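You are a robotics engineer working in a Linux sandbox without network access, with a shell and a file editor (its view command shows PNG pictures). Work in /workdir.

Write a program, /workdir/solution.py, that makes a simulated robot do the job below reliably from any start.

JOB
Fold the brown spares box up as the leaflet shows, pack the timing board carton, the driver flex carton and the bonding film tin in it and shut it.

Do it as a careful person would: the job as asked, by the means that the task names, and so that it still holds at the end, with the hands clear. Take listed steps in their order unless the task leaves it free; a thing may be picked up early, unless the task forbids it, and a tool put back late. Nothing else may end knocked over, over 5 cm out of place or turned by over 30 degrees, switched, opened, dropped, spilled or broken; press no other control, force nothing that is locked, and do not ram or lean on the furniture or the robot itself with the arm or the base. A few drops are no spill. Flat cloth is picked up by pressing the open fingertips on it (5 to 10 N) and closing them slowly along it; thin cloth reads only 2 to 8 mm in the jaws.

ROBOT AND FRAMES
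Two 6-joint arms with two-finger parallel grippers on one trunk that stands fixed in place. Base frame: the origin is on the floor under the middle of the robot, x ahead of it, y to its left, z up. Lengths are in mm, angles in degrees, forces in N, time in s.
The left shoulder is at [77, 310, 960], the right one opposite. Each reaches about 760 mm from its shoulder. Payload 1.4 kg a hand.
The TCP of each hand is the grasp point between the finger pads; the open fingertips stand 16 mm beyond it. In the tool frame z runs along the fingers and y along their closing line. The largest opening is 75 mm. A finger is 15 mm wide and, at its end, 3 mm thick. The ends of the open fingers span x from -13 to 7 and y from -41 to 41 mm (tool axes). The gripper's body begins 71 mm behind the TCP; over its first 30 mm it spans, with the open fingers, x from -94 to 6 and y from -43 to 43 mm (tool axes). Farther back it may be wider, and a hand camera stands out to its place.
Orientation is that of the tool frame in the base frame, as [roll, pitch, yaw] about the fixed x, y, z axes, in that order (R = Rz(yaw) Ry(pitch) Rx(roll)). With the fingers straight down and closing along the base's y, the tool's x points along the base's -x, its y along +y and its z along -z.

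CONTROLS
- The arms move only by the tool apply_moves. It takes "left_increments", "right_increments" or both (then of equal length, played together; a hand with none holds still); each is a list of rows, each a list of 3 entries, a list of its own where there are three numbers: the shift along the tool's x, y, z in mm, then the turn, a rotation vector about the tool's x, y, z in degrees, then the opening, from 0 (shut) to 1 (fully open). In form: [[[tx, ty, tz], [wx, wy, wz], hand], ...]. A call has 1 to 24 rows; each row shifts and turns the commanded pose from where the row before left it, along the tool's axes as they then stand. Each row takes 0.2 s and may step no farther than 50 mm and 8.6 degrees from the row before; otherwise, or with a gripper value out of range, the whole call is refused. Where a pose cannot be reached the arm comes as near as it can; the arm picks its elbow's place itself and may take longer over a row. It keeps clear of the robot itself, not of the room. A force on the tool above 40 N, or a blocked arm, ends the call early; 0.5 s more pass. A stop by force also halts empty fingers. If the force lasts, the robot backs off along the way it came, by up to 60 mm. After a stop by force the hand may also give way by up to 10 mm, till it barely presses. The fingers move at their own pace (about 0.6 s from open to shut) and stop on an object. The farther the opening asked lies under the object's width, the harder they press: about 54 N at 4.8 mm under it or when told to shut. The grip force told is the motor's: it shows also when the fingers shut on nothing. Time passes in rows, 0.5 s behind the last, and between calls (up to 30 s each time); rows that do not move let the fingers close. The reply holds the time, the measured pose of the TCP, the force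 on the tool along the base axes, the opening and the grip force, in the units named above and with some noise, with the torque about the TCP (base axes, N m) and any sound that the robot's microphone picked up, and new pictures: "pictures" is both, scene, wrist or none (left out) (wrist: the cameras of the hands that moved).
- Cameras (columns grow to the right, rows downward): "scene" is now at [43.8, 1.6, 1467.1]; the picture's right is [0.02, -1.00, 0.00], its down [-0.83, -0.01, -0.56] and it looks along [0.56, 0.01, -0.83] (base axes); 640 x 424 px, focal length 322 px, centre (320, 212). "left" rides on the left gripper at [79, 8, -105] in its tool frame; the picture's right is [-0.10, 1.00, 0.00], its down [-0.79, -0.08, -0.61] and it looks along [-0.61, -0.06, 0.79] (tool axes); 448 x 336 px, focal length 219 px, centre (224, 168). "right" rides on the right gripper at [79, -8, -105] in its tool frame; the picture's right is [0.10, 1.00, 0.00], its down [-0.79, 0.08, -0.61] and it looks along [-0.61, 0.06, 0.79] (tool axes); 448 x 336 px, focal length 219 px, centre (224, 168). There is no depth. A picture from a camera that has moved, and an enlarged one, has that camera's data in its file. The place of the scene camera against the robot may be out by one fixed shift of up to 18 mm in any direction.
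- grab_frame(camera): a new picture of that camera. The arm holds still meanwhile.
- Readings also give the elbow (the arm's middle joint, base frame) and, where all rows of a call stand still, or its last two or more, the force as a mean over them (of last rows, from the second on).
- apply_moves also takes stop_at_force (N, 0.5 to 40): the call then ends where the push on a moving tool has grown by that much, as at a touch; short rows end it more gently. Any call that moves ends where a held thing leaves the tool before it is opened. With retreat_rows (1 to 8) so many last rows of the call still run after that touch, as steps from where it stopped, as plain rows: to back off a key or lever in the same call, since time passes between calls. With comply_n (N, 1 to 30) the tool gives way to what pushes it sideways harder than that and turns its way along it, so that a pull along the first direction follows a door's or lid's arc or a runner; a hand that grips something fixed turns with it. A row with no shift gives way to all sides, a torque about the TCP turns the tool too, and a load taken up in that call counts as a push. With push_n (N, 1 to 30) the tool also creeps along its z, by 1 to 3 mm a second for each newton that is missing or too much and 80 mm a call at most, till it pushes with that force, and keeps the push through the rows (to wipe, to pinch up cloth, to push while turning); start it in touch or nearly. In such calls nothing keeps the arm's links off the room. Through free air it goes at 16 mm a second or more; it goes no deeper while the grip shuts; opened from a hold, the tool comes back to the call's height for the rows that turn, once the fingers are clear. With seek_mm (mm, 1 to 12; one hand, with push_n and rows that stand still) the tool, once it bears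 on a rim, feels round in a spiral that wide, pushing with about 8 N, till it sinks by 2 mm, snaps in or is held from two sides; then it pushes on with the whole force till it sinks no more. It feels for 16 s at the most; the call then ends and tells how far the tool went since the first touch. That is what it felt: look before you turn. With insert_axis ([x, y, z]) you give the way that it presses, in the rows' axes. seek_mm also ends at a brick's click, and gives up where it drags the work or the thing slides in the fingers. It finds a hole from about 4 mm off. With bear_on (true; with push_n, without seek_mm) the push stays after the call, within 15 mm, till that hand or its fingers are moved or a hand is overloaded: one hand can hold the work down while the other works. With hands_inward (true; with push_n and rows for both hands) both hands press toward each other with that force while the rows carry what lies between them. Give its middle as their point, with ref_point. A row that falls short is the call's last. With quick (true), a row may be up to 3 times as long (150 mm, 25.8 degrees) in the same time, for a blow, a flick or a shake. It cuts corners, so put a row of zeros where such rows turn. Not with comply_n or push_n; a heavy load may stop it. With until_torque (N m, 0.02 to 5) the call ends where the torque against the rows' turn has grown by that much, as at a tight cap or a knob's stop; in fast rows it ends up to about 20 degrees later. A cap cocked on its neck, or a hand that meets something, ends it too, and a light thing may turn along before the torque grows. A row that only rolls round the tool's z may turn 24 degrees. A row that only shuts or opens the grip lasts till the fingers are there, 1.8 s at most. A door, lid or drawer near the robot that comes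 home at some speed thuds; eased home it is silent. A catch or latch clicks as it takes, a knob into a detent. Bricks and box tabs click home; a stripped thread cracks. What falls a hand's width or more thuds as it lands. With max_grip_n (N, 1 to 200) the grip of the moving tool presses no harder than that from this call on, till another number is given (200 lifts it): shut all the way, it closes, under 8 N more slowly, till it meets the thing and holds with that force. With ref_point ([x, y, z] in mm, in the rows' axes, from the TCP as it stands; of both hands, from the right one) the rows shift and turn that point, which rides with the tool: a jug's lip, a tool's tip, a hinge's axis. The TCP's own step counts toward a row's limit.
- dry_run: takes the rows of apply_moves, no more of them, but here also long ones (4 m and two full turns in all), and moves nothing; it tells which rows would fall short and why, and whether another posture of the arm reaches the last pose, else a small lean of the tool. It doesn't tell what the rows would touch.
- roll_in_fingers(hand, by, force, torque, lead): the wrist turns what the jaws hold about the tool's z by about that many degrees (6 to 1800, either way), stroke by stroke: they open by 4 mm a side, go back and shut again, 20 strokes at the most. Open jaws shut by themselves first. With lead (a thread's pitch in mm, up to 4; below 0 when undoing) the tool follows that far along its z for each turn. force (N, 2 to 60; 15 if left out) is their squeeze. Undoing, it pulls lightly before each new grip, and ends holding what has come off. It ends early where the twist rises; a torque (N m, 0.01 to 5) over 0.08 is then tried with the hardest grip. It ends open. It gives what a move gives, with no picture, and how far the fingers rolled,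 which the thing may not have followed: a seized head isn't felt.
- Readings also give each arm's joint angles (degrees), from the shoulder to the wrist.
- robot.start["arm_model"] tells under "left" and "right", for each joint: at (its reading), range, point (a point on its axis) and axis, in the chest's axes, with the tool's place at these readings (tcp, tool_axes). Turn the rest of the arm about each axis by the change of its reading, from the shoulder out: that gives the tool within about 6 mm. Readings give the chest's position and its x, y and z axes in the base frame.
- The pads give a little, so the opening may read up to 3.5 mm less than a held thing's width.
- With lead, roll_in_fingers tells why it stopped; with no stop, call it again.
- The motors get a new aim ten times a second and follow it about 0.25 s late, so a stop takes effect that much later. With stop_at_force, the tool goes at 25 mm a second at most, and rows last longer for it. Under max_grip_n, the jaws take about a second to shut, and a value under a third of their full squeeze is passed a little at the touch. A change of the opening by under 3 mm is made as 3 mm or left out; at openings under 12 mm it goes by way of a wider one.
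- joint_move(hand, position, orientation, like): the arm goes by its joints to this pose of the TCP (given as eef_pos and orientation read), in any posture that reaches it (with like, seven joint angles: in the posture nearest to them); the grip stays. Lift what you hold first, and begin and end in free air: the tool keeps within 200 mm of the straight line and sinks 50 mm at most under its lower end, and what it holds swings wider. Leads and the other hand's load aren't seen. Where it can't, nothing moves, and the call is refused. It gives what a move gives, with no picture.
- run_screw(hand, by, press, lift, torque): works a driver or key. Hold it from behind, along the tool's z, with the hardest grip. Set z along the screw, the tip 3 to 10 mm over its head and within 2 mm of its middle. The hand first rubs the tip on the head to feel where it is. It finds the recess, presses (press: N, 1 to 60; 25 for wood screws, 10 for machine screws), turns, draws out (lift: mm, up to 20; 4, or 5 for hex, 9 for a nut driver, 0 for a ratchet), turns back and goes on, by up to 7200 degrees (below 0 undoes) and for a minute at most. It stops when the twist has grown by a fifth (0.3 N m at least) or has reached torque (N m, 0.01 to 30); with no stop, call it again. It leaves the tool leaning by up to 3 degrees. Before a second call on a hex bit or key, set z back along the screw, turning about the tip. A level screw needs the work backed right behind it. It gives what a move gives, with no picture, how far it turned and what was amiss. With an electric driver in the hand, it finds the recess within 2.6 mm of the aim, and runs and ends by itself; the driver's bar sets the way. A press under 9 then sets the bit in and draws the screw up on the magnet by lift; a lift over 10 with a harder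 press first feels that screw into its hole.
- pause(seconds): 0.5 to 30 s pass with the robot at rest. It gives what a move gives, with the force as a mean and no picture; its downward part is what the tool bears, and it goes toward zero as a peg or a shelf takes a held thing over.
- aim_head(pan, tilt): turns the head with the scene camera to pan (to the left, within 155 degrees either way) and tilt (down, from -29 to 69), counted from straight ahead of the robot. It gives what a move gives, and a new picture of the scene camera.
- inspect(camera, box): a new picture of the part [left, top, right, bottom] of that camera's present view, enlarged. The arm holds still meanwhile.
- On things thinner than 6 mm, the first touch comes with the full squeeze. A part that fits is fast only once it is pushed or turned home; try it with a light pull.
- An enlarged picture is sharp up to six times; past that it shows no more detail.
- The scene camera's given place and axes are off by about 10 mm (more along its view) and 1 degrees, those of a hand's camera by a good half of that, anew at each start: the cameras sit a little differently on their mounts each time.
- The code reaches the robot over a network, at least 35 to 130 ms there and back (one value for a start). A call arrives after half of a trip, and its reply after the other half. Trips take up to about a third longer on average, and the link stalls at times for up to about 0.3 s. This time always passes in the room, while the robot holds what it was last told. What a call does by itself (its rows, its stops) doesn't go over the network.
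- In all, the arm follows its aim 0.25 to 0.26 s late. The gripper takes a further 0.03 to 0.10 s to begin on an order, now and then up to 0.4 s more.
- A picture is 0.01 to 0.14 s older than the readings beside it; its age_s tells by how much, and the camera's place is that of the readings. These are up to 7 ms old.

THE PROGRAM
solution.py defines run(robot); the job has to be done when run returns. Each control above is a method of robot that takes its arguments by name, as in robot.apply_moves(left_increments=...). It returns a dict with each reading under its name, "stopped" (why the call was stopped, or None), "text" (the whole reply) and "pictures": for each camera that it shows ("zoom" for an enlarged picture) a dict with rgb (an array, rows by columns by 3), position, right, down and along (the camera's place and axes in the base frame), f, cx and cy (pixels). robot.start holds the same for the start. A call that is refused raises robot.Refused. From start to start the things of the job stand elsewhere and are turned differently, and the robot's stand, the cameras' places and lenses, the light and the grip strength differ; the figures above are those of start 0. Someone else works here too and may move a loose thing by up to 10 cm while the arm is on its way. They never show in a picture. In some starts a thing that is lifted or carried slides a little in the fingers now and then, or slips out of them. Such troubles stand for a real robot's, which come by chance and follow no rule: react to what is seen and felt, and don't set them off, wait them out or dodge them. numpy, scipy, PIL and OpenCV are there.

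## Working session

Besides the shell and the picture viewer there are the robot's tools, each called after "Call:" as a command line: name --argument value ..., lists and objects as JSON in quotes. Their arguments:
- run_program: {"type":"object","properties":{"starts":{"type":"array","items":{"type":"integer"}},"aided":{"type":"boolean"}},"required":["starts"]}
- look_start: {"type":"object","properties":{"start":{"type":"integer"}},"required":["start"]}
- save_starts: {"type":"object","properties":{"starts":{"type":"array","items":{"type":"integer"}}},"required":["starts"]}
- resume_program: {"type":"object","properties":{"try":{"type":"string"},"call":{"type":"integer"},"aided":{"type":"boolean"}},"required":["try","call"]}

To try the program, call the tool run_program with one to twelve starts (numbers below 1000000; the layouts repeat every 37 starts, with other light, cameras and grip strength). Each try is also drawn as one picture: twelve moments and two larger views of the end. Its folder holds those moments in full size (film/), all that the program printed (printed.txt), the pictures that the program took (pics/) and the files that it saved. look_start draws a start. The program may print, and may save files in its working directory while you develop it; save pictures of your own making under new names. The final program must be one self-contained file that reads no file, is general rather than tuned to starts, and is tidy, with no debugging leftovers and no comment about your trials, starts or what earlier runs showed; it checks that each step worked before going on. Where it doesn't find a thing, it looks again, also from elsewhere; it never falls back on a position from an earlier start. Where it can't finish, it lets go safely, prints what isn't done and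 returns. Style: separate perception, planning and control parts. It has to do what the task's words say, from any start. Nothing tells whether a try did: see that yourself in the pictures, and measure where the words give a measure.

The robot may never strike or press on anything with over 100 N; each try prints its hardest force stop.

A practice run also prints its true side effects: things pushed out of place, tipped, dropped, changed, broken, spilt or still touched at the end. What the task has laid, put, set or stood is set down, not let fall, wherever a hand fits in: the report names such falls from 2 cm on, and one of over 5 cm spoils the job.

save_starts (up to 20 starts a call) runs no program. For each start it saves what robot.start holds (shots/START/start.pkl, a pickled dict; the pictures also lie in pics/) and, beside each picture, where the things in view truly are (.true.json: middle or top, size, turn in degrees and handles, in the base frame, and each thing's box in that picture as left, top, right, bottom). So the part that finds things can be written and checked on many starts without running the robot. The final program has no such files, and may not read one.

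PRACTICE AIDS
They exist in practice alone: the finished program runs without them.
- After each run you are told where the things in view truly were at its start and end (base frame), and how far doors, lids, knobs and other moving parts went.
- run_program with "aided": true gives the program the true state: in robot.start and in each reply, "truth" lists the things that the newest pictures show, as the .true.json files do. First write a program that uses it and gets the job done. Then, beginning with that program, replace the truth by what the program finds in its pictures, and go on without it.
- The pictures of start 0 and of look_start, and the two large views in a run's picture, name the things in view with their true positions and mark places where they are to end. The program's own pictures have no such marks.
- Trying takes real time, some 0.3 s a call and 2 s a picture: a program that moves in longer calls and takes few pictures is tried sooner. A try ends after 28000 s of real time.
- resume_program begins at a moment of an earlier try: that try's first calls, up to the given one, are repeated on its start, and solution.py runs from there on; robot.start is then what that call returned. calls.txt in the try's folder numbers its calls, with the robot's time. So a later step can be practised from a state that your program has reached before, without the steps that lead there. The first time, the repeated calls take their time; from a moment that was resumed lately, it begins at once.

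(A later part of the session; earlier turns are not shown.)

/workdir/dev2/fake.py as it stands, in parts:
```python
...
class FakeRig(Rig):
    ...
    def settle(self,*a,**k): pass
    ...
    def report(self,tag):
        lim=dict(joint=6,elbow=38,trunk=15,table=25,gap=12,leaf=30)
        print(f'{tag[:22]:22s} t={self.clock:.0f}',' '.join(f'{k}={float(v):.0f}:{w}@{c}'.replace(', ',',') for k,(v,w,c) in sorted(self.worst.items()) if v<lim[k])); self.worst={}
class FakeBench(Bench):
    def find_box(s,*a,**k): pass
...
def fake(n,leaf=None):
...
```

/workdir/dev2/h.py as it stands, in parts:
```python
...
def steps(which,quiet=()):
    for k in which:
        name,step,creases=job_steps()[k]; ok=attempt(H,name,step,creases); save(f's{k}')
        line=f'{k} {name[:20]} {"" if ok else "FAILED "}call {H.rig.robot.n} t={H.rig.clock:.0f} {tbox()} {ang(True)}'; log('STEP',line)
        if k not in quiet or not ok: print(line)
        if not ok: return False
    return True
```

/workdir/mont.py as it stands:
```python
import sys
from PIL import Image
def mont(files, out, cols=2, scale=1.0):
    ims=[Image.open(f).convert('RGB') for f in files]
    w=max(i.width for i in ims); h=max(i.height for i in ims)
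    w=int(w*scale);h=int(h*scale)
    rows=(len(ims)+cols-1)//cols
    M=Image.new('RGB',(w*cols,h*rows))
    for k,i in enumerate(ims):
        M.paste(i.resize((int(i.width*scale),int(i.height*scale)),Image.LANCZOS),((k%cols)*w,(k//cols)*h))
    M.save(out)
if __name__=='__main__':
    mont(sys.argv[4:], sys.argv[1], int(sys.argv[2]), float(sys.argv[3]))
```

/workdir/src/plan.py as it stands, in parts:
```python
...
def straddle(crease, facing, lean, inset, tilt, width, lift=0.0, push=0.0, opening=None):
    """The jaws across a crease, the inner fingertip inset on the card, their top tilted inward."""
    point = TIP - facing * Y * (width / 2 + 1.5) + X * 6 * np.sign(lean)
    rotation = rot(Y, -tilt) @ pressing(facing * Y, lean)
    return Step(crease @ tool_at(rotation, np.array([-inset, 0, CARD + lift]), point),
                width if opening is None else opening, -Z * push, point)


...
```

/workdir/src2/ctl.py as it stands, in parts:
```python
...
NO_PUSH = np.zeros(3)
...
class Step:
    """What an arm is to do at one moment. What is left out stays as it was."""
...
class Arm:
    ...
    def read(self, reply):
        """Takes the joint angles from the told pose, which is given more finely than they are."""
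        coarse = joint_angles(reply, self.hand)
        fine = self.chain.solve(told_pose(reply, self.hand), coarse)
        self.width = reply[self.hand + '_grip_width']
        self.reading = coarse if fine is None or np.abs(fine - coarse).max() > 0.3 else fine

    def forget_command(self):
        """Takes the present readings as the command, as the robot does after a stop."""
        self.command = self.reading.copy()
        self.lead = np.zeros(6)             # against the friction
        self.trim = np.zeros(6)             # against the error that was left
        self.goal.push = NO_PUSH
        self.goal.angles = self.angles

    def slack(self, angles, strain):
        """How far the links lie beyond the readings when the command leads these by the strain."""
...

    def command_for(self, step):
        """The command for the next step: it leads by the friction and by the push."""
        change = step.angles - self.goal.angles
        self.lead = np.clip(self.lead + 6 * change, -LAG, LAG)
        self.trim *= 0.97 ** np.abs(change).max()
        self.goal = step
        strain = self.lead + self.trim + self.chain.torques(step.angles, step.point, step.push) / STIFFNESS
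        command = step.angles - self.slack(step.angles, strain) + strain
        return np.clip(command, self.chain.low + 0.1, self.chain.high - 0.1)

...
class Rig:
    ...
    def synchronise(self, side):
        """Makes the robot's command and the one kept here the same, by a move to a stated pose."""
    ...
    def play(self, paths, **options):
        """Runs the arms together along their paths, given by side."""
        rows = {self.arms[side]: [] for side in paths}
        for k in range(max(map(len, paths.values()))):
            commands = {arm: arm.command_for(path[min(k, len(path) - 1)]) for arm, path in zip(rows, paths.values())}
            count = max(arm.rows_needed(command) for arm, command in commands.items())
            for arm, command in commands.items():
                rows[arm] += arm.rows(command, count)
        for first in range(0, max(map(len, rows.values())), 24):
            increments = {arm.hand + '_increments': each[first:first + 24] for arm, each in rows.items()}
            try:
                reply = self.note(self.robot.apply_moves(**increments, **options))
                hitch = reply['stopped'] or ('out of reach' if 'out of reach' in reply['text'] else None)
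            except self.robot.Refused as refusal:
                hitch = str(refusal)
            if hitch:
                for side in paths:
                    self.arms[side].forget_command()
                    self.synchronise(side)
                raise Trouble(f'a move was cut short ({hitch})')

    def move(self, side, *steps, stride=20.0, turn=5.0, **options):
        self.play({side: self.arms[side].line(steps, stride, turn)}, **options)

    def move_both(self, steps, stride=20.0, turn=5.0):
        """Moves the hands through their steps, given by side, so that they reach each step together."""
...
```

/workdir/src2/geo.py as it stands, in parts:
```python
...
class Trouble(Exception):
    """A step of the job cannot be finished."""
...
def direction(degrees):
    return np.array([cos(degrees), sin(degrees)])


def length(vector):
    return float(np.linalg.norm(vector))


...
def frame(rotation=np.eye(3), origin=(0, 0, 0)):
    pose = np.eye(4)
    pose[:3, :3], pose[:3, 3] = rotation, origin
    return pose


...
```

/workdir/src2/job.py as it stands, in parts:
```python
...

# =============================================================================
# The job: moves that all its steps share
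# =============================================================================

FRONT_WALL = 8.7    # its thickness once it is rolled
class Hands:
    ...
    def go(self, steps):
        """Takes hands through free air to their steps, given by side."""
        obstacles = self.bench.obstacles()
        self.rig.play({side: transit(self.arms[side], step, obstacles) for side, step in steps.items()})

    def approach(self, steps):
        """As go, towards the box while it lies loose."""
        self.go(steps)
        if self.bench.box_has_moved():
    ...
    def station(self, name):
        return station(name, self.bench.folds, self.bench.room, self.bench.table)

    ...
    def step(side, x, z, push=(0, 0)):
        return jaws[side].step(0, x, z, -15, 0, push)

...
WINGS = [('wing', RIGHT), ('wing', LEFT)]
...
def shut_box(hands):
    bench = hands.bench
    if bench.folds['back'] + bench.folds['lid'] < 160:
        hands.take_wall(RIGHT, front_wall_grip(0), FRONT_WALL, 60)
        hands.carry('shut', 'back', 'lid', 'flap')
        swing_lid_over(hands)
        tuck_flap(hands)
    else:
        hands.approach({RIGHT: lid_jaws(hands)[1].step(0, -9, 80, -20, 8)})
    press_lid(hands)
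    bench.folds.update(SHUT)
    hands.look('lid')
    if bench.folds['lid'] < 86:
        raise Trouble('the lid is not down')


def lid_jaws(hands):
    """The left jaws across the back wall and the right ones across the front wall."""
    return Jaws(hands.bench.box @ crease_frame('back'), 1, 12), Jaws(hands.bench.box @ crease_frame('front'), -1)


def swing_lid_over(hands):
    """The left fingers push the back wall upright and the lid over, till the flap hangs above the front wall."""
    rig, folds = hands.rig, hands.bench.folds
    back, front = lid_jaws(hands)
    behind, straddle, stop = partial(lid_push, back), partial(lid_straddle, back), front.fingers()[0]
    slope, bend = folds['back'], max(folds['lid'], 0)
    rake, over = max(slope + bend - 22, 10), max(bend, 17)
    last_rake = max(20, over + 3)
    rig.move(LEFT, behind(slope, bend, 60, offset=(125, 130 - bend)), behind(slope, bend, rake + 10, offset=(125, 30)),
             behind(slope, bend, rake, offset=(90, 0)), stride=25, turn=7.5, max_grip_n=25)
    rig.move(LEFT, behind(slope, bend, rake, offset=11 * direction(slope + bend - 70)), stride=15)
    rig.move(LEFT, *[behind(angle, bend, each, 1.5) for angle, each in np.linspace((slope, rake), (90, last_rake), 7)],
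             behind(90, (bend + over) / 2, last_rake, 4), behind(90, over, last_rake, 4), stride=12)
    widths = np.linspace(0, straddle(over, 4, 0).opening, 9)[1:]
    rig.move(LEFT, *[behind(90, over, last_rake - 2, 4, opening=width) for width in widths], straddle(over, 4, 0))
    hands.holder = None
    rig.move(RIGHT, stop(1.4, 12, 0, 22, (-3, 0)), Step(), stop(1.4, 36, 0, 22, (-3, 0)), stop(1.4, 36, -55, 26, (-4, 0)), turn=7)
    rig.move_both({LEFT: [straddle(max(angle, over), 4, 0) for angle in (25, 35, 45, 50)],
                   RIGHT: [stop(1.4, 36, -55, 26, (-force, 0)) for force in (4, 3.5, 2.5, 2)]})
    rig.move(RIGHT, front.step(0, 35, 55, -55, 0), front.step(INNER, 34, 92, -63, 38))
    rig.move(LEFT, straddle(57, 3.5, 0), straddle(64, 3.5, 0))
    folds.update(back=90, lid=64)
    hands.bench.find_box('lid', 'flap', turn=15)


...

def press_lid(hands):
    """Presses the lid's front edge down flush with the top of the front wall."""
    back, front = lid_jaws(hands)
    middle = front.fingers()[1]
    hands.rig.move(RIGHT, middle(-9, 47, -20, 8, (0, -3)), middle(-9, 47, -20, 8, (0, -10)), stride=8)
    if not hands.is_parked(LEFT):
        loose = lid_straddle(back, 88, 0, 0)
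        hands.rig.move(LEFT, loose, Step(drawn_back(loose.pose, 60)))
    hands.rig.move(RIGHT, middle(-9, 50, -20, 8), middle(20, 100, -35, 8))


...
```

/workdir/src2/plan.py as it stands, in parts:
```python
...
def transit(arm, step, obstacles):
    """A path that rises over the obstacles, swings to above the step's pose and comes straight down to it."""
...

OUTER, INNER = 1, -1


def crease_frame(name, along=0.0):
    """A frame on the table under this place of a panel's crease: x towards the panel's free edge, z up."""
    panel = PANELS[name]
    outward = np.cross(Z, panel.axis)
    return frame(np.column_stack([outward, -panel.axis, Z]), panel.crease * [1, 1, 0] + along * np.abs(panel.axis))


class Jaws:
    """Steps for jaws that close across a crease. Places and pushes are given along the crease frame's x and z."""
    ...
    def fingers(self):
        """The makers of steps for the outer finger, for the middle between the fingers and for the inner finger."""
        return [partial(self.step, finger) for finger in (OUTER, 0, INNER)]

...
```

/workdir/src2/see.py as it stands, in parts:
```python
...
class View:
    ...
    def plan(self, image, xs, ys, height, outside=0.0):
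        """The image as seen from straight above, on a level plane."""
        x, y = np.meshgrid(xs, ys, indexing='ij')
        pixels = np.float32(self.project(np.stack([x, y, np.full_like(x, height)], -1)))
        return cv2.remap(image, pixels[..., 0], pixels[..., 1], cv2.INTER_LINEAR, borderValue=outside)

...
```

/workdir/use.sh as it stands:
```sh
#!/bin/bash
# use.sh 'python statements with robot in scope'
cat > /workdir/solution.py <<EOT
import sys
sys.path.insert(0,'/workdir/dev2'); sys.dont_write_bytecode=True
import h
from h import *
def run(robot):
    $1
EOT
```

```bash
cd /workdir && python3 - <<'E'
s=open('src2/ctl.py').read()
s=s.replace('''        self.goal.push = NO_PUSH
        self.goal.angles = self.angles

    def slack''','''        self.goal = Step(None, self.goal.opening, NO_PUSH, self.goal.point, self.angles)

    def slack''')
s=s.replace('''        rows = {self.arms[side]: [] for side in paths}
        for k in range''','''        rows = {self.arms[side]: [] for side in paths}
        holding = any(arm.goal.opening == 0 and arm.width > 1.5 for arm in rows)
        for k in range''')
s=s.replace('''            if hitch:
                for side in paths:
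                    self.arms[side].forget_command()
                    self.synchronise(side)
                raise Trouble(f'a move was cut short ({hitch})')
''','''            if hitch:
                rest = {side: arm.rest_of(paths.get(side, [arm.goal])) for side, arm in self.arms.items()}
                for side in SIDES:
                    self.arms[side].forget_command()
                for side in SIDES:
                    self.synchronise(side)
                if holding or 'left the tool' not in hitch:
                    raise Trouble(f'a move was cut short ({hitch})')
                return self.play(rest)      # only a panel has slid from between fingers that were guiding it
''')
s=s.replace('''    def command_for(self, step):''','''    def rest_of(self, path):
        """The part of a path that lies ahead."""
        return path[np.argmin([length(step.angles - self.angles) for step in path]):]

    def command_for(self, step):''')
open('src2/ctl.py','w').write(s)
s=open('src2/job.py').read()
s=s.replace('''        self.rig.play({side: transit(self.arms[side], step, obstacles) for side, step in steps.items()})
''','''        self.rig.play({side: transit(self.arms[side], step, obstacles) for side, step in steps.items()})
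        for side in steps:
            if length(self.arms[side].miss) > 18:
                self.rig.synchronise(side)
''')
open('src2/job.py','w').write(s)
E
awk '$1>=276 && $1<=281' runs/066_start12/log.txt | cut -c1-170; grep -E "go:|approach|park|look|calibrate|take_wall|drag" runs/066_start12/log.txt | grep -o "miss\[[^]]*\]" | head -150 | tr '\n' ' ' | sed 's/miss//g' | cut -c1-1500
./use.sh 'H=begin(robot,"066_start12/s9"); steps(range(10,16))'
```

```text
276 carry:82 t=508 (438,-15,-53) |l [-92 -2 30] miss[13 12 18] F[-4 1 -8] w2.4
279 catch_front:329 t=514 (438,-15,-53) |r [20 -129 30] miss[0 -2 -3] F[-0 -0 -1] w75.0
280 catch_front:330 t=516 (438,-15,-53) |l [-86 10 28] miss[9 10 26] F[-1 -4 -29] w2.4
281 catch_front:331 t=518 front=91 Lfe=111 Rfe=112 (438,-14,-53) |r [24 -69 43] miss[4 2 10] F[-2 15 -10] w75.0
[-0 -1 -1] [-1 -2 -2] [-1 -1 -0] [-3 -0 -1] [1 1 0] [0 0 -0] [1 2 0] [-1 -2 -2] [-0 1 -0] [-1 -1 -3] [-0 -1 -2] [-0 -1 -6] [1 1 -0] [-0 -1 -1] [1 -2 -2] [2 -1 -0] [-1 -1 0] [1 2 1] [2 -1 -1] [2 -1 -3] [1 -1 -2] [5 3 -3] [-0 -5 -1] [-0 1 -0] [1 -1 -2] [0 2 0] [1 -1 -2] [-3 -2 21] [1 -1 -2] [-5 -3 -2] [-4 -1 0] [0 -2 -0] [2 -2 -2] [-1 -1 -1] [-1 -2 -3] [1 -2 -2] [1 -0 -3] [2 0 -1] [0 -1 -0] [0 -3 -3] [25 18 72] [26 18 71] [3 -3 11] [7 2 14] [24 8 63] [17 5 50] [22 7 56] [22 7 54] [23 19 73] [24 19 72] [5 -3 12] [-1 -1 -0] [-2 1 28] [14 4 20] [21 20 72] [23 21 73] [5 -2 12] [0 -2 1] [5 1 14] [5 1 13] 
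```

Call:
resume_program --try "066_start12" --call 212 --aided true

```text
start 12: the program ran to its end; ended at 941 s after 309 calls; force stops 0; side effects: spares lid is still touched; picture: runs/067_start12/film.png
truly, at the start (base frame, mm): brown spares box middle [407.0, 56.0, 741.0], turned -94.0 degrees; timing board carton middle [461.0, 271.0, 749.0], turned -92.0 degrees; brown spares box inside top [408.0, 56.0, 743.0], turned -94.0 degrees; driver flex carton middle [341.0, -255.0, 749.0], turned -70.0 degrees; bonding film tin middle [511.0, -257.0, 749.0], turned -98.0 degrees; brown spares box front wall middle [315.0, 63.0, 741.0], turned to -0.0 degrees (shut 90.0, open 0.0); brown spares box wall top middle [289.0, 65.0, 741.0], turned to -0.0 degrees (shut 90.0, open 0.0); brown spares box inner wall middle [264.0, 66.0, 741.0], turned to 0.0 degrees (shut 90.0, open 0.0); brown spares box left front ear middle [321.0, 172.0, 741.0], turned to -0.0 degrees (shut 90.0, open 0.0); brown spares box left side middle [415.0, 165.0, 741.0], turned to 0.0 degrees (shut 90.0, open 0.0); brown spares box right front ear middle [304.0, -46.0, 741.0], turned to -0.0 degrees (shut 90.0, open 0.0); brown spares box right side middle [398.0, -53.0, 741.0], turned to 0.0 degrees (shut 90.0, open 0.0); brown spares box back wall middle [498.0, 49.0, 741.0], turned to -0.0 degrees (shut 90.0, open 0.0); brown spares box left back ear middle [506.0, 158.0, 741.0], turned to 0.0 degrees (shut 90.0, open 0.0); brown spares box right back ear middle [489.0, -60.0, 741.0], turned to 0.0 degrees (shut 90.0, open 0.0); brown spares box lid middle [584.0, 43.0, 741.0], turned to 0.0 degrees (shut 90.0, open 0.0)
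truly, at the end (base frame, mm): brown spares box middle [411.0, -17.0, 741.0], turned 3.0 degrees; timing board carton middle [360.0, -8.0, 752.0], turned -85.0 degrees; driver flex carton middle [442.0, 25.0, 752.0], turned 4.0 degrees; brown spares box lid middle [409.0, 23.0, 832.0], turned to 59.5 degrees (shut 90.0, open 0.0); brown spares box lid flap middle [412.0, -37.0, 886.0], turned to 28.7 degrees (shut 90.0, open 0.0); brown spares box left lid wing middle [328.0, 3.0, 823.0], turned to 89.7 degrees (shut 90.0, open 0.0); brown spares box right lid wing middle [492.0, 13.0, 823.0], turned to 88.5 degrees (shut 90.0, open 0.0); brown spares box back wall middle [407.0, 59.0, 763.0], turned to 72.5 degrees (shut 90.0, open 0.0); brown spares box wall top middle [415.0, -83.0, 787.0], turned to 81.0 degrees (shut 90.0, open 0.0); brown spares box front wall middle [415.0, -86.0, 764.0], turned to 89.4 degrees (shut 90.0, open 0.0); brown spares box left back ear middle [346.0, 46.0, 764.0], turned to 88.3 degrees (shut 90.0, open 0.0); brown spares box right back ear middle [468.0, 53.0, 764.0], turned to 88.8 degrees (shut 90.0, open 0.0); brown spares box inner wall middle [415.0, -79.0, 765.0], turned to 97.9 degrees (shut 90.0, open 0.0); brown spares box left side middle [324.0, -22.0, 764.0], turned to 89.5 degrees (shut 90.0, open 0.0); brown spares box right side middle [498.0, -12.0, 764.0], turned to 89.0 degrees (shut 90.0, open 0.0); spares box leaflet middle [852.0, 15.0, 873.0], turned -93.0 degrees
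truly, parts that move: brown spares box front wall turns from 90 (shut) to 0 (open) degrees: -0 at the start, -0.4 to 90.7 on the way, 89.4 at the end; brown spares box wall top turns from 90 (shut) to 0 (open) degrees: -0 at the start, -0 to 90.1 on the way, 81 at the end; brown spares box inner wall turns from 90 (shut) to 0 (open) degrees: 0 at the start, 0 to 110.9 on the way, 97.9 at the end; brown spares box left front ear turns from 90 (shut) to 0 (open) degrees: -0 at the start, -23 to 160.5 on the way, 89.6 at the end; brown spares box left side turns from 90 (shut) to 0 (open) degrees: 0 at the start, 0 to 146.1 on the way, 89.5 at the end; brown spares box right front ear turns from 90 (shut) to 0 (open) degrees: -0 at the start, -23 to 160.4 on the way, 89.6 at the end; brown spares box right side turns from 90 (shut) to 0 (open) degrees: 0 at the start, 0 to 146.2 on the way, 89 at the end; brown spares box back wall turns from 90 (shut) to 0 (open) degrees: -0 at the start, -4 to 90.6 on the way, 72.5 at the end
  !! 241 squeeze_front:369 stopped in row 3 (right hand): the held thing left the tool; the commanded pose is now the measured one
  !! 242 squeeze_front:369 stopped (right hand): the held thing left the tool; the commanded pose is now the measured one
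10 roll the front wall call 261 t=485 (429,-2,-50) front=89 top=89 inner=90 Lfe=90 Ls=90 Rfe=90 Rs=89 Lbe=86 Rbe=87
11 fold the back wall a call 319 t=628 (420,-16,-54) front=89 top=88 inner=92 Lfe=90 Ls=90 Rfe=90 Rs=89 back=30 Lbe=86 Rbe=90 Lw=90 Rw=90 flap=49
12 pack the timing boar call 343 t=666 (418,-13,-55) front=89 top=88 inner=92 Lfe=90 Ls=90 Rfe=90 Rs=89 back=30 Lbe=86 Rbe=90 Lw=90 Rw=90 flap=49
13 pack the driver flex call 362 t=694 (418,-13,-55) front=89 top=88 inner=92 Lfe=90 Ls=90 Rfe=90 Rs=89 back=30 Lbe=86 Rbe=90 Lw=90 Rw=90 flap=49
14 pack the bonding fil call 384 t=723 (418,-13,-55) front=89 top=88 inner=92 Lfe=90 Ls=90 Rfe=90 Rs=89 back=30 Lbe=86 Rbe=90 Lw=90 Rw=90 flap=49
While trying to shut the box: the lid is not down.
While trying to shut the box: the flap has slipped off the finger.
While trying to shut the box: the flap has slipped off the finger.
While trying to shut the box: the flap has slipped off the finger.
15 shut the box FAILED call 521 t=940 (411,-17,3) front=89 top=81 inner=98 Lfe=90 Ls=90 Rfe=90 Rs=89 back=72 Lbe=88 Rbe=89 lid=60 Lw=90 Rw=88 flap=29
```

```bash
cd /workdir/runs/067_start12; sed -n '/STEP 14/,$p' log.txt | cut -c1-200 | head -42; ls fit_*jpg
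```

```text
STEP 14 pack the bonding fil call 384 t=723 (418,-13,-55) front=89 top=88 inner=92 Lfe=90 Ls=90 Rfe=90 Rs=89 back=30 Lbe=86 Rbe=90 Lw=90 Rw=90 flap=49
385 take_wall:58 t=729 (418,-13,-55) |r [-2 -66 65] miss[-2 -0 -1] F[1 -0 -0] w37.5
387 take_wall:59 t=731 (418,-13,-55) |r [-2 -66 50] miss[-2 -1 -1] F[-0 -1 -1] w28.8
388 take_wall:61 t=732 (418,-13,-55) |r [-2 -67 8] miss[-2 -1 -1] F[0 -1 -1] w28.8
389 take_wall:62 t=733 inner=93 (416,-15,-55) |r [-3 -68 7] miss[-3 -2 -2] F[1 1 -2] w8.4
390 carry:84 t=737 (422,-54,0) |r [89 -59 8] miss[-2 -3 -3] F[1 3 1] w8.4
391 carry:85 t=738 (424,-55,1,tilt 1) |r [92 -57 11] miss[1 -1 -0] F[-0 -1 1] w8.4
392 carry:85 t=739 (424,-55,1) |r [91 -56 10] miss[-0 -0 -1] F[-1 -3 2] w8.4
  LOOK 394 carry:87 share 0.83 [-3.  -5.8] -0.9 back 28/29 lid 1/-0 flap 49/49
395 swing_lid_over:607 t=744 (424,-55,1,tilt 1) |l [-0 247 48] miss[-0 -0 0] F[-1 -1 0] w0.0
396 swing_lid_over:609 t=746 (424,-55,1,tilt 1) |l [-0 167 38] miss[-0 1 -2] F[-0 -1 -1] w0.0
397 swing_lid_over:610 t=750 back=91 Lbe=90 lid=13 (427,-61,0,tilt 1) |l [-1 52 96] miss[-1 -2 -3] F[2 -4 -2] w0.0
398 swing_lid_over:613 t=752 (428,-62,0,tilt 1) |l [-2 51 95] miss[-2 -3 -4] F[0 -3 -2] w64.5
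399 swing_lid_over:615 t=756 top=85 lid=17 (428,-55,0,tilt 1) |r [-2 -70 32] miss[-2 -0 -4] F[-1 4 0] w25.8
400 swing_lid_over:616 t=758 lid=51 (427,-55,0) |l [-1 29 77] miss[-1 1 -5] F[-0 -2 -1] w61.5 |r [-2 -71 32] miss[-2 -0 -4] F[0 1 -1] w25.8
401 swing_lid_over:618 t=760 (427,-55,0) |r [-0 -103 92] miss[-0 0 -0] F[0 -1 -0] w37.8
402 swing_lid_over:619 t=761 lid=62 (427,-60,0) |l [-1 20 68] miss[-1 -0 -3] F[2 -2 -3] w61.5
  LOOK 404 swing_lid_over:621 share 0.81 [-3.3 -6.7] -0.7 lid 62/62 flap 49/49
405 tuck_flap:633 t=763 lid=67 (427,-61,0) |l [-5 22 64] miss[-5 2 -8] F[3 -1 -3] w61.5 |r [-0 -91 90] miss[-0 -0 -2] F[-2 1 1] w37.8
406 tuck_flap:634 t=765 back=85 lid=78 flap=85 (427,-59,0) |l [-6 53 43] miss[-6 4 -8] F[1 -6 -4] w61.8 |r [-1 -52 74] miss[-1 1 10] F[1 8 -3] w37.8
  LOOK 408 tuck_flap:637 share 0.59 [-3.2 -6.2] -0.5 lid 74/78 flap 110/85
409 tuck_flap:640 t=768 (427,-59,0) |l [-5 39 54] miss[-5 7 3] F[3 -10 -11] w58.2 |r [-1 -54 74] miss[-0 1 10] F[1 8 -3] w37.8
410 tuck_flap:641 t=770 back=89 lid=83 flap=53 (427,-59,0) |l [-4 17 53] miss[-4 3 -5] F[1 -1 -2] w58.8 |r [-1 -80 72] miss[-0 0 -0] F[2 -1 -1] w37.8
411 tuck_flap:642 t=772 flap=46 (427,-59,0) |l [-4 15 50] miss[-4 2 -7] F[1 -2 -3] w58.8 |r [-0 -61 78] miss[-0 0 -2] F[2 0 -0] w7.8
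412 press_lid:651 t=774 lid=88 flap=23 (427,-59,0) |r [-2 -63 51] miss[-2 -3 4] F[1 1 -14] w8.1
413 press_lid:654 t=776 (427,-59,0) |l [-11 27 106] miss[1 1 -0] F[-2 -0 -0] w58.8
414 press_lid:655 t=778 back=73 Lbe=88 lid=60 flap=44 (427,-59,0) |r [-0 -91 101] miss[-0 -2 1] F[2 -0 1] w7.8
415 shut_box:589 t=783 (428,-59,0) |l [-173 506 206] miss[-5 2 2] F[-0 -0 -0] w58.8 |r [-161 -374 205] miss[-0 2 1] F[-1 0 0] w7.8
  LOOK 417 shut_box:589 share 0.43 [-4.2 -6.2] -0.5 lid 90/60
  LOOK 419 shut_box:589 share 0.45 [-3.8 -6.6] -0.5 lid -6/60
  LOOK 421 attempt:686 share 0.94 [-3.8 -6.6] -0.6 back 51/73 lid 52/60 flap 41/44
422 take_wall:58 t=791 Lbe=87 lid=52 (428,-59,0) |r [-1 -63 65] miss[-1 2 -1] F[-2 -0 0] w38.7
424 take_wall:59 t=792 back=52 (428,-59,0) |r [-1 -63 50] miss[-1 2 -1] F[0 -0 0] w28.8
425 take_wall:60 t=793 (428,-59,0) |r [-2 -66 46] miss[-2 -0 -5] F[-2 -1 2] w28.8
426 take_wall:60 t=794 (428,-59,0) |r [-2 -65 50] miss[-2 0 -1] F[1 0 0] w28.8
427 take_wall:61 t=795 (428,-59,0) |r [-0 -64 10] miss[-0 1 1] F[-0 1 1] w28.8
428 take_wall:62 t=796 inner=95 (427,-59,0) |r [-1 -65 8] miss[-1 0 -1] F[-1 0 -3] w8.4
429 carry:84 t=799 (424,-56,1) |r [-4 -61 9] miss[-0 -1 -2] F[-1 -1 1] w8.4
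430 carry:85 t=799 (423,-54,1,tilt 1) |r [-5 -60 10] miss[-2 0 -1] F[2 -0 1] w8.4
431 carry:85 t=800 (423,-54,1,tilt 1) |r [-4 -60 10] miss[-1 -0 -1] F[1 -0 2] w8.4
  LOOK 433 carry:87 share 0.93 [-2.8 -6.2] -1.1 back 50/51 lid 52/51 flap 42/44
434 swing_lid_over:607 t=807 (424,-54,1,tilt 1) |l [0 176 90] miss[0 -1 -0] F[-1 0 -1] w0.0
fit_222.jpg
fit_261.jpg
fit_275.jpg
fit_286.jpg
fit_315.jpg
fit_319.jpg
fit_342.jpg
fit_361.jpg
fit_383.jpg
fit_394.jpg
fit_404.jpg
fit_408.jpg
fit_417.jpg
fit_419.jpg
fit_421.jpg
fit_433.jpg
fit_443.jpg
fit_447.jpg
fit_454.jpg
fit_468.jpg
fit_478.jpg
fit_482.jpg
fit_489.jpg
fit_503.jpg
fit_513.jpg
fit_517.jpg
```

```bash
cd /workdir && python3 mont.py tmp/a.png 2 0.7 runs/067_start12/fit_{383,404,408,417}.jpg; cat dev/shut.py | tail -60
```

```text
from lid import *
def v2(a): return np.array([cos(a),sin(a)])
def lid_point(b,lam,r): return np.array([0,CARD/2])+44.8*v2(b)+r*v2(b+lam)+CARD/2*v2(b+lam-90)
def flap_point(lam,phi,r,b=90):
    p=np.array([0,CARD/2])+44.8*v2(b)+128*v2(b+lam)+r*v2(b+lam+phi)+CARD/2*v2(b+lam+phi-90); return np.array([-138-p[0],p[1]])
def vblock(K,lam,N,Fr,r=55,zr=37):
    a=lid_point(90,lam,r); c=np.array([CARD/2,zr]); w=length(a-c); psi=np.degrees(np.arctan2(c[0]-a[0],a[1]-c[1]))
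    st=K.step(INNER,*a,psi-90,w,N*v2(180+lam)+[-Fr,0]); st.point=K.fingertip((Fr-N)/max(Fr+N,1e-3) if Fr+N else INNER,w); return st
def shut(j,G,b0=31,phi0=53,sv=lambda n:0):
    g=j.rig; s=LEFT; h=RIGHT; r=55
    K=Jaws(j.box@crease_frame('back',0),1,12); F=Jaws(j.box@crease_frame('front',-30),-1,0)
    rp=lambda t:print(' ',t,K.place(j.arms[s].pose,INNER,g.width(s)),F.place(j.arms[h].pose,OUTER,g.width(h)),frc(s)[1:],frc(h)[1:],ang(),tbox(),cgap())
    P=lambda b,lam,psi,N=0,off=(0,0):K.step(INNER,*(lid_point(b,lam,r)+off),psi-90,0,N*v2(b+lam+90))
    psi=b0-22
    g.move(s,P(b0,0,60,off=(125,130)),P(b0,0,psi+10,off=(125,30)),P(b0,0,psi,off=(90,0)),stride=25,turn=7.5); g.move(s,P(b0,0,psi,off=(10,-5)),stride=15); rp('under')
    g.move(s,*[P(b,0,psi+(20-psi)*(b-b0)/(90-b0),1.5) for b in np.linspace(b0,90,7)],P(90,8,20,4),P(90,17,20,4),stride=12); rp('up')
    V=vblock(K,17,4,0); w=V.opening
    g.move(s,*[K.step(INNER,*lid_point(90,17,r),-72,x,4*v2(197)) for x in np.linspace(0,w,9)[1:]],V); rp('open')
    g.move(h,F.step(OUTER,1.4,12,0,22,(-3,0)),Step(),F.step(OUTER,1.4,36,0,22,(-3,0)),F.step(OUTER,1.4,36,-55,26,(-4,0)),turn=7); rp('stop'); zoom('stop',200,(0,0,70))
    g.move_both({s:[vblock(K,l,4,0) for l in (25,35,45,50)],h:[F.step(OUTER,1.4,36,-55,26,(-f,0)) for f in (4,3.5,2.5,2)]}); rp('50')
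    F=Jaws(j.box@crease_frame('front',0),-1,0); T=lambda lam,phi,rf,N=0,off=(0,0):F.step(0,*(flap_point(lam,phi,rf)+off),-58,0,N*v2(270-lam))
    g.move(h,F.step(0,35,55,-55,0),T(64,phi0,25,off=(30,0))); g.move(s,vblock(K,57,3.5,0),vblock(K,64,3.5,0)); g.settle(h); rp('64'); zoom('64',200,(0,0,70)); sv('ready')
    seq=[(64,phi0,0),(64,phi0+8,4),(64,80,5),(64,95,5),(65,115,5)]
    g.move_both({s:[vblock(K,l,3,n) for l,p,n in seq],h:[T(l,p,25,n) for l,p,n in seq]},stride=6); rp('tucked'); zoom('tucked',200,(0,0,70))
    seq=[(71,113,5),(78,108,5)]
    g.move_both({s:[vblock(K,l,4,n) for l,p,n in seq],h:[T(l,p,24,n) for l,p,n in seq]},stride=6); rp('in')
    g.move_both({s:[vblock(K,79,5,1)],h:[T(78,108,24,0,(30,15))]},stride=8); rp('free')
    g.move(s,vblock(K,85,7,1),vblock(K,90,10,1),Step(),stride=5); rp('down'); zoom('down',200,(0,0,70))
    g.move(h,F.step(0,10,75,-35,0),F.step(0,-22,58,-35,0),F.step(0,-22,47,-35,0,(0,-5)),F.step(0,-22,47,-35,0,(0,-14)),Step(),Step(),stride=10); rp('pressed')
    g.note(g.robot.pause(seconds=5)); rp('held')
    g.move(h,F.step(0,-22,50,-35,0),F.step(0,20,100,-35,0)); V=vblock(K,90,0,0); g.move(s,V,Step(V.pose@shift(-Z*70))); rp('off')
    g.note(g.robot.pause(seconds=10)); print(ang(True)); j.park(*SIDES,height=200); zoom('end',200,(0,0,70))
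```

View /workdir/tmp/a.png

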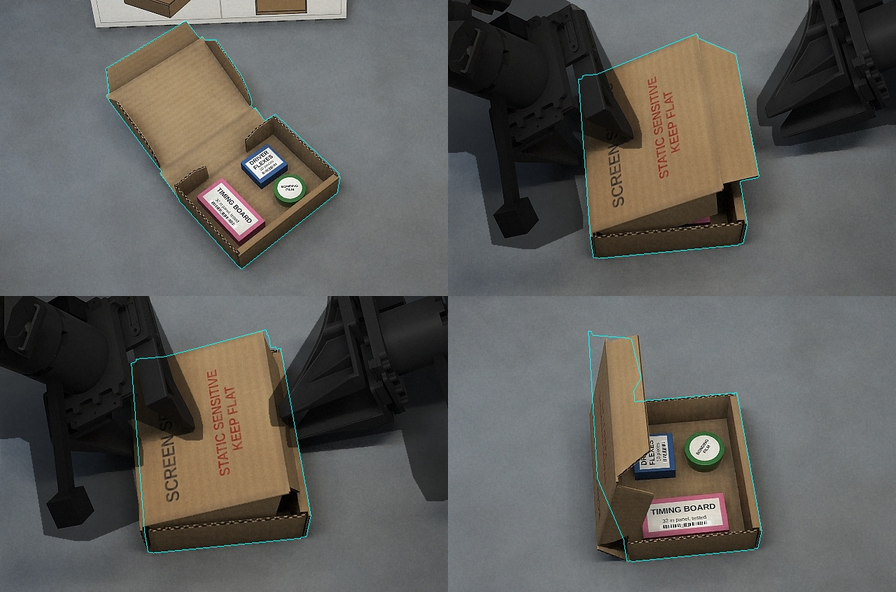

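```bash
cd /workdir && cat dev/e32.py; cat runs/064_start12/printed.txt | cut -c1-220 | tail -20; cat runs/063_start12/printed.txt | cut -c1-220 | tail -16; sed -n '/STEP 9/,/STEP 11/p' runs/067_start12/log.txt | grep -E "flap|carry" | cut -c1-200 | tail -12;  grep -E "fold_flap|fold_lid|raise_back" runs/067_start12/log.txt | cut -c1-210
```

```text
from shut import *
WATCH.update(['back wall','lid','lid flap'])
def run(robot):
    j=begin(robot,'062_start12/ready'); g=j.rig; s=LEFT; h=RIGHT
    j.box=frame(rot(Z,-5),[443,-68,j.table])
    K=Jaws(j.box@crease_frame('back',0),1,12); F=Jaws(j.box@crease_frame('front',0),-1,0)
    rp=lambda t:print(' ',t,K.place(j.arms[s].pose,INNER,g.width(s)),F.place(j.arms[h].pose,OUTER,g.width(h)),frc(s)[1:],frc(h)[1:],ang(),tbox(),cgap())
    T=lambda x,z,n=0,w=38:F.step(INNER,x,z,-63,w,(-n,0))
    g.move_both({s:[vblock(K,64,3,0)],h:[T(22,92)]}); rp('ready')
    g.move_both({s:[vblock(K,64,3,n) for n in (0,1,2,4)],h:[T(2,86,2),T(-8,76,3),T(-16,68,4),T(-16,64,7)]},stride=6); rp('tucked'); zoom('tucked',200,(0,0,70))
    g.move_both({s:[vblock(K,l,n,4) for l,n in ((70,5),(76,8),(79,8))],h:[T(-16,64,7)]*3},stride=6); rp('in'); zoom('in',200,(0,0,70))
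    g.move_both({s:[vblock(K,79,3,3),vblock(K,79,3,0)],h:[T(-16,64,5),T(10,72)]},stride=8); rp('free')
    V=vblock(K,79,0,0); g.move(s,V,Step(V.pose@shift(-Z*40))); rp('left off'); g.note(g.robot.pause(seconds=10)); rp('10 s')
    g.move(s,V,vblock(K,80,4,0),stride=8); rp('left on')
    P=lambda z,n=0:Step(j.box@tool_at(upright(-X)@rot(Z,0),np.array([0,-60,z])),12,-Z*n,TIP)
    g.move(h,F.step(0,10,95,-25,0),F.step(0,-9,80,-20,8),F.step(0,-9,47,-20,8,(0,-3)),F.step(0,-9,47,-20,8,(0,-10)),stride=8); rp('pressed'); zoom('pressed',200,(0,0,70))
    g.move(s,vblock(K,88,0,0),Step(V.pose@shift(-Z*60))); g.move(h,F.step(0,-9,50,-20,8),F.step(0,20,100,-35,8)); rp('off')
    for k in range(3): g.note(g.robot.pause(seconds=30)); print({k:round(t['now'],1) for k,t in g.robot.truth.items() if k in WATCH})
    j.park(*SIDES,height=200); zoom('end',200,(0,0,70)); print(ang(True))
  ready [-50.2  64.9] [40.7 56.4] [-0.5 -2.2] [ 0.3 -0.2] f=89 top=88 inner=91 Lfear=90 Lside=91 Rfear=90 Rside=89 b=90 Lbear=90 Rbear=90 lid=67 Llidwing=90 Rlidwing=90 lidflap=49 [435. -75. 741.  -7.   0.] (143, (4, 4))
  tucked [-48.5  63.6] [ 3.3 32.3] [-6.8 -4.2] [ 7.4 -0.9] b=85 lid=75 lidflap=100 [435. -73. 741.  -6.   0.] (63, (4, 4))
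  in [-53.1  47.9] [ 1.3 28. ] [-5.1 -4.6] [ 5.7 -0.6] b=90 lid=87 lidflap=93 [437. -71. 741.  -5.   0.] (71, (4, 4))
  free [-52.5  47. ] [26. 38.] [-1.  -2.3] [-0.2  1.3] b=88 lid=91 lidflap=89 [437. -72. 741.  -5.   0.] (131, (4, 4))
  left off [-41.6  95.3] [26. 38.] [-0.4  0.2] [-0.6  1.1] b=87 lid=91 lidflap=88 [437. -72. 741.  -5.   0.] (143, (4, 4))
  10 s [-41.1  94.8] [26.4 38.4] [1.  0.6] [0.5 0.8] b=87 lid=91 lidflap=88 [437. -72. 741.  -5.   0.] (143, (4, 4))
  left on [-49.6  43.5] [26.6 38.6] [-2.5 -2.3] [-0.6  0.9] b=87 lid=95 lidflap=85 [435. -72. 741.  -5.   0.] (133, (4, 4))
  pressed [-50.1  43.6] [-2.  48.7] [-1.6 -1.7] [  1.2 -15. ] b=87 lid=95 lidflap=85 [435. -73. 741.  -5.   0.] (90, (1, 1))
  off [-35.7 111.2] [23.9 97.3] [ 1.8 -0.5] [-0.4 -0.4] b=87 lid=95 lidflap=85 [435. -72. 741.  -5.   0.] (138, (4, 4))
{'back wall': 87.3, 'lid': 94.7, 'lid flap': 84.9}
{'back wall': 87.3, 'lid': 94.7, 'lid flap': 84.9}
{'back wall': 87.3, 'lid': 94.7, 'lid flap': 84.9}
f=89 top=88 inner=91 Lfear=90 Lside=91 Rfear=90 Rside=90 b=87 Lbear=89 Rbear=89 lid=95 Llidwing=90 Rlidwing=90 lidflap=85
  ready [-50.6  64.7] [41.2 56.1] [-1.2 -2.6] [1.2 0.7] f=89 top=88 inner=91 Lfear=90 Lside=91 Rfear=90 Rside=89 b=90 Lbear=90 Rbear=90 lid=67 Llidwing=90 Rlidwing=90 lidflap=49 [435. -75. 741.  -7.   0.] (143, (4, 4))
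  tucked [-48.1  63.3] [ 2.6 31. ] [-6.9 -4.1] [ 7.1 -0.8] b=86 lid=75 lidflap=101 [435. -72. 741.  -6.   0.] (63, (4, 4))
  in [-51.1  53.5] [ 4.  27.5] [-8.2 -7.4] [7.2 0.6] b=86 lid=86 lidflap=91 [437. -69. 741.  -5.   0.] (71, (4, 4))
  free [-55.1  42.7] [26.5 37.5] [-0.4 -5.2] [-0.6  0.9] b=87 lid=96 lidflap=83 [431. -73. 741.  -5.   0.] (139, (3, 4))
  down [-55.4  43.6] [26.4 37.6] [ -2.4 -10.4] [-0.1  0.4] b=87 lid=96 lidflap=83 [431. -73. 741.  -5.   0.] (124, (3, 4))
  pressed [-55.4  43.5] [-19.7  42.2] [-1.2 -9.2] [  1.3 -16.8] b=87 lid=96 lidflap=83 [431. -73. 741.  -5.   0.] (93, (1, 1))
  held [-55.5  43.4] [-19.7  42.2] [ -1.1 -10.3] [  0.4 -16.3] b=87 lid=96 lidflap=83 [431. -73. 741.  -5.   0.] (93, (1, 1))
  off [-44.2 111.9] [19.5 98.9] [1.2 0.1] [-0.8  1.6] b=87 lid=96 lidflap=84 [431. -73. 741.  -5.   0.] (128, (4, 4))
f=89 top=88 inner=92 Lfear=90 Lside=91 Rfear=90 Rside=89 b=87 Lbear=89 Rbear=89 lid=96 Llidwing=90 Rlidwing=90 lidflap=84
f=89 top=88 inner=92 Lfear=90 Lside=91 Rfear=90 Rside=89 b=87 Lbear=89 Rbear=89 lid=96 Llidwing=90 Rlidwing=90 lidflap=84
276 raise_back:413 t=505 (486,-108,23,tilt 26) |r [-31 -74 9] miss[-1 -3 -2] F[3 -1 1] w8.4
277 raise_back:414 t=510 (486,-108,23,tilt 26) |l [1 92 89] miss[1 -1 4] F[-2 0 1] w59.7
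278 raise_back:415 t=512 (486,-108,23,tilt 26) |l [-4 93 81] miss[-4 -0 -4] F[2 -1 -1] w59.7
279 raise_back:416 t=514 (486,-108,23,tilt 26) |l [-0 92 81] miss[-0 -1 -4] F[-1 0 0] w2.1
280 raise_back:420 t=520 lid=-5 (483,-100,23) |l [-7 82 34] miss[-7 13 -12] F[1 -7 2] w2.4 |r [-29 -51 7] miss[1 -2 -2] F[1 -1 -15] w8.7
281 raise_back:420 t=521 Lbe=90 (483,-100,23) |l [-1 65 44] miss[-1 -4 -2] F[-1 -5 2] w2.7 |r [-29 -52 7] miss[1 -3 -2] F[1 0 -16] w8.4
282 raise_back:422 t=526 (483,-100,23) 
283 raise_back:423 t=529 lid=-0 (483,-100,23) |l [-0 97 34] miss[-0 -2 -0] F[-2 3 2] w2.4
284 raise_back:424 t=532 back=44 Lbe=86 (483,-100,23) |l [-2 98 36] miss[-2 -1 1] F[-0 -0 0] w40.8 |r [-31 -68 7] miss[-0 -2 -2] F[-1 1 -4] w8.4
  LOOK 286 raise_back:427 share 0.69 [-4.1 -7. ] -0.8 back 45/44
303 fold_flap:453 t=595 (481,-98,23) |l [-24 206 132] miss[-4 2 -3] F[1 -2 -0] w50.4
304 fold_flap:454 t=599 lid=0 flap=-2 (481,-98,23) |l [-21 202 134] miss[-1 -1 -1] F[0 -1 1] w2.4
305 fold_flap:455 t=602 flap=105 (482,-98,23) |l [-19 234 54] miss[1 4 2] F[3 -3 -0] w2.4
306 fold_flap:457 t=606 lid=2 flap=49 (481,-98,23) |l [-21 205 125] miss[-1 -1 1] F[-2 3 -0] w2.4
307 fold_flap:458 t=608 (481,-98,23) |l [-21 207 162] miss[-1 2 -2] F[1 0 0] w20.4
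308 fold_lid:400 t=612 back=32 Rbe=90 (481,-98,23) |l [3 588 205] miss[-0 -1 1] F[0 0 0] w20.4
317 fold_lid:403 t=628 (420,-16,-54) |r [253 -373 206] miss[0 -1 2] F[-2 -1 -0] w26.4
  LOOK 319 fold_lid:403 share 0.94 [-3.  -5.9] -1.4 back 30/30 flap 50/49 Rw 91/90 Lw 98/90
```

```bash
cd /workdir && python3 - <<'E'
s=open('src2/plan.py').read()
s=s.replace('''

# =============================================================================
# Planning: picking and placing''','''

def flap_spot(bend, angle):
    """The place on the outside of the flap at which a finger pushes it, along x and z of the front crease's frame."""
    y, z = 128 * direction(90 + bend) + 27 * direction(90 + bend + angle) + CARD / 2 * direction(bend + angle)
    return np.array([-138 - y, 44.8 + CARD / 2 + z])


def flap_tuck(jaws, bend, angle, push=0, away=0):
    """The upper finger on the flap; the lower one meets the front wall when the flap is bent in far enough."""
    span = flap_spot(max(bend, 56), TUCKED) - [CARD / 2, 26]
    return jaws.step(INNER, *flap_spot(bend, angle) + away * direction(140 - bend - angle / 2), np.degrees(np.arctan2(-span[1], -span[0])),
                     length(span), -push * np.array([1, 0.6 * cos(bend)]))


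# =============================================================================
# Planning: picking and placing''')
s=s.replace("OUTER, INNER = 1, -1\n","OUTER, INNER = 1, -1\nTUCKED = 115    # the angle at which the lid's flap is sure to pass inside the front wall\n")
open('src2/plan.py','w').write(s)
s=open('src2/job.py').read()
s=s.replace('''        swing_lid_over(hands)
        tuck_flap(hands)
''','''        straddle = partial(lid_straddle, lid_jaws(hands)[0])
        swing_lid_over(hands, straddle)
        if not any(tuck_flap(hands, straddle) for _ in range(3)):
            raise Trouble('the flap does not go in')
''')
s=s.replace("def swing_lid_over(hands):","def swing_lid_over(hands, straddle):")
s=s.replace("behind, straddle, stop = partial(lid_push, back), partial(lid_straddle, back), front.fingers()[0]","behind, stop = partial(lid_push, back), front.fingers()[0]")
i=s.index("    rig.move(RIGHT, front.step(0, 35, 55, -55, 0)"); j=s.index("def press_lid")
s=s[:i]+'''    rig.move(RIGHT, front.step(0, 35, 55, -55, 26))


def tuck_flap(hands, straddle):
    """The right hand bends the flap in and leads it inside the front wall while the lid comes down. Tells whether it is in."""
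    rig, bench, ajar = hands.rig, hands.bench, 58
    rig.move_both({LEFT: [straddle(ajar, 3.5, 0)], RIGHT: [flap_tuck(lid_jaws(hands)[1], ajar, 50, away=35)]})
    bench.folds.update(back=90, lid=ajar)
    bench.find_box('lid', 'flap', turn=15)
    front, bend, rest = lid_jaws(hands)[1], bench.folds['lid'], min(bench.folds['flap'], 80)
    tuck = partial(flap_tuck, front)
    rig.move(RIGHT, tuck(bend, rest, away=10), stride=10)
    rig.settle(RIGHT, within=2)
    way = np.linspace((rest, 0), (TUCKED, 8.5), 6)
    rig.move_both({LEFT: [straddle(ajar, 3.5, 0.65 * force) for _, force in way],
                   RIGHT: [tuck(bend, angle, force) for angle, force in way]}, stride=6)
    out, _, up = (front.crease[:3, :3].T @ hands.arms[RIGHT].miss)
    if out < 7 and up < 11:
        way = np.linspace((bend, ajar, 3.5), (73, 74, 5), 5)[1:]
        rig.move_both({LEFT: [straddle(angle, force, 5.5) for _, angle, force in way] + [straddle(80, 7, 5.5)],
                       RIGHT: [tuck(angle, TUCKED, 8.5) for angle, *_ in way] + [Step()]}, stride=6)
        bench.folds.update(back=87, lid=83, flap=100)
        bench.find_box('lid', turn=15)
        if bench.folds['lid'] > 80:
            rig.move_both({LEFT: [straddle(80, 3, 4), straddle(80, 3, 0)],
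                           RIGHT: [tuck(73, TUCKED, 6), tuck(73, 90, away=18)]}, stride=8)
            rig.move_both({LEFT: [straddle(81, 4, 0), Step()],
                           RIGHT: [front.step(0, 10, 95, -25, 0), front.step(0, -9, 80, -20, 8)]}, stride=12)
            bench.folds.update(SHUT)
            return True
    rig.move_both({LEFT: [straddle(ajar, 2, 4), straddle(ajar, 2, 0)], RIGHT: [tuck(ajar, 100, 6), tuck(ajar, 70)]}, stride=8)
    return False


'''+s[j:]
open('src2/job.py','w').write(s)
E
cd dev2 && cat > t7.py <<'E'
from fake import *
h=fake(12); b=h.bench; b.items={}; b.folds.update(TRAY,back=30,flap=49); b.folds.update({w:90 for w in WINGS}); b.box=h.station('front')
for bend in (56,58,62,66,73):
    st=flap_tuck(Jaws(crease_frame('front'),-1),bend,115); print(bend,flap_spot(bend,49),flap_spot(bend,115),round(st.opening),direction(140-bend-25))
shut_box(h); h.rig.report('shut')
E
python3 t7.py; cd ..; ./use.sh 'H=begin(robot,"067_start12/s14"); steps([15])'
```

```text
56 [ -5.5 112. ] [-26.3  91.3] 71 [0.5 0.9]
58 [ -3.2 107.4] [-24.8  87.3] 67 [0.5 0.8]
62 [ 0.7 97.8] [-22.2  79.4] 58 [0.6 0.8]
66 [ 4. 88.] [-20.2  71.2] 50 [0.7 0.8]
73 [ 8.  70.4] [-18.   56.6] 36 [0.7 0.7]
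shut                   t=54 table=15:l@swing_lid_over:611
```

```bash
cd /workdir && wc -l runs/067_start12/calls.txt; sed -n '383,386p' runs/067_start12/calls.txt | cut -c1-100
```

```text
521 runs/067_start12/calls.txt
383 723.8 s inspect
384 724.1 s inspect
385 729.2 s apply_moves
386 729.3 s grab_frame
```

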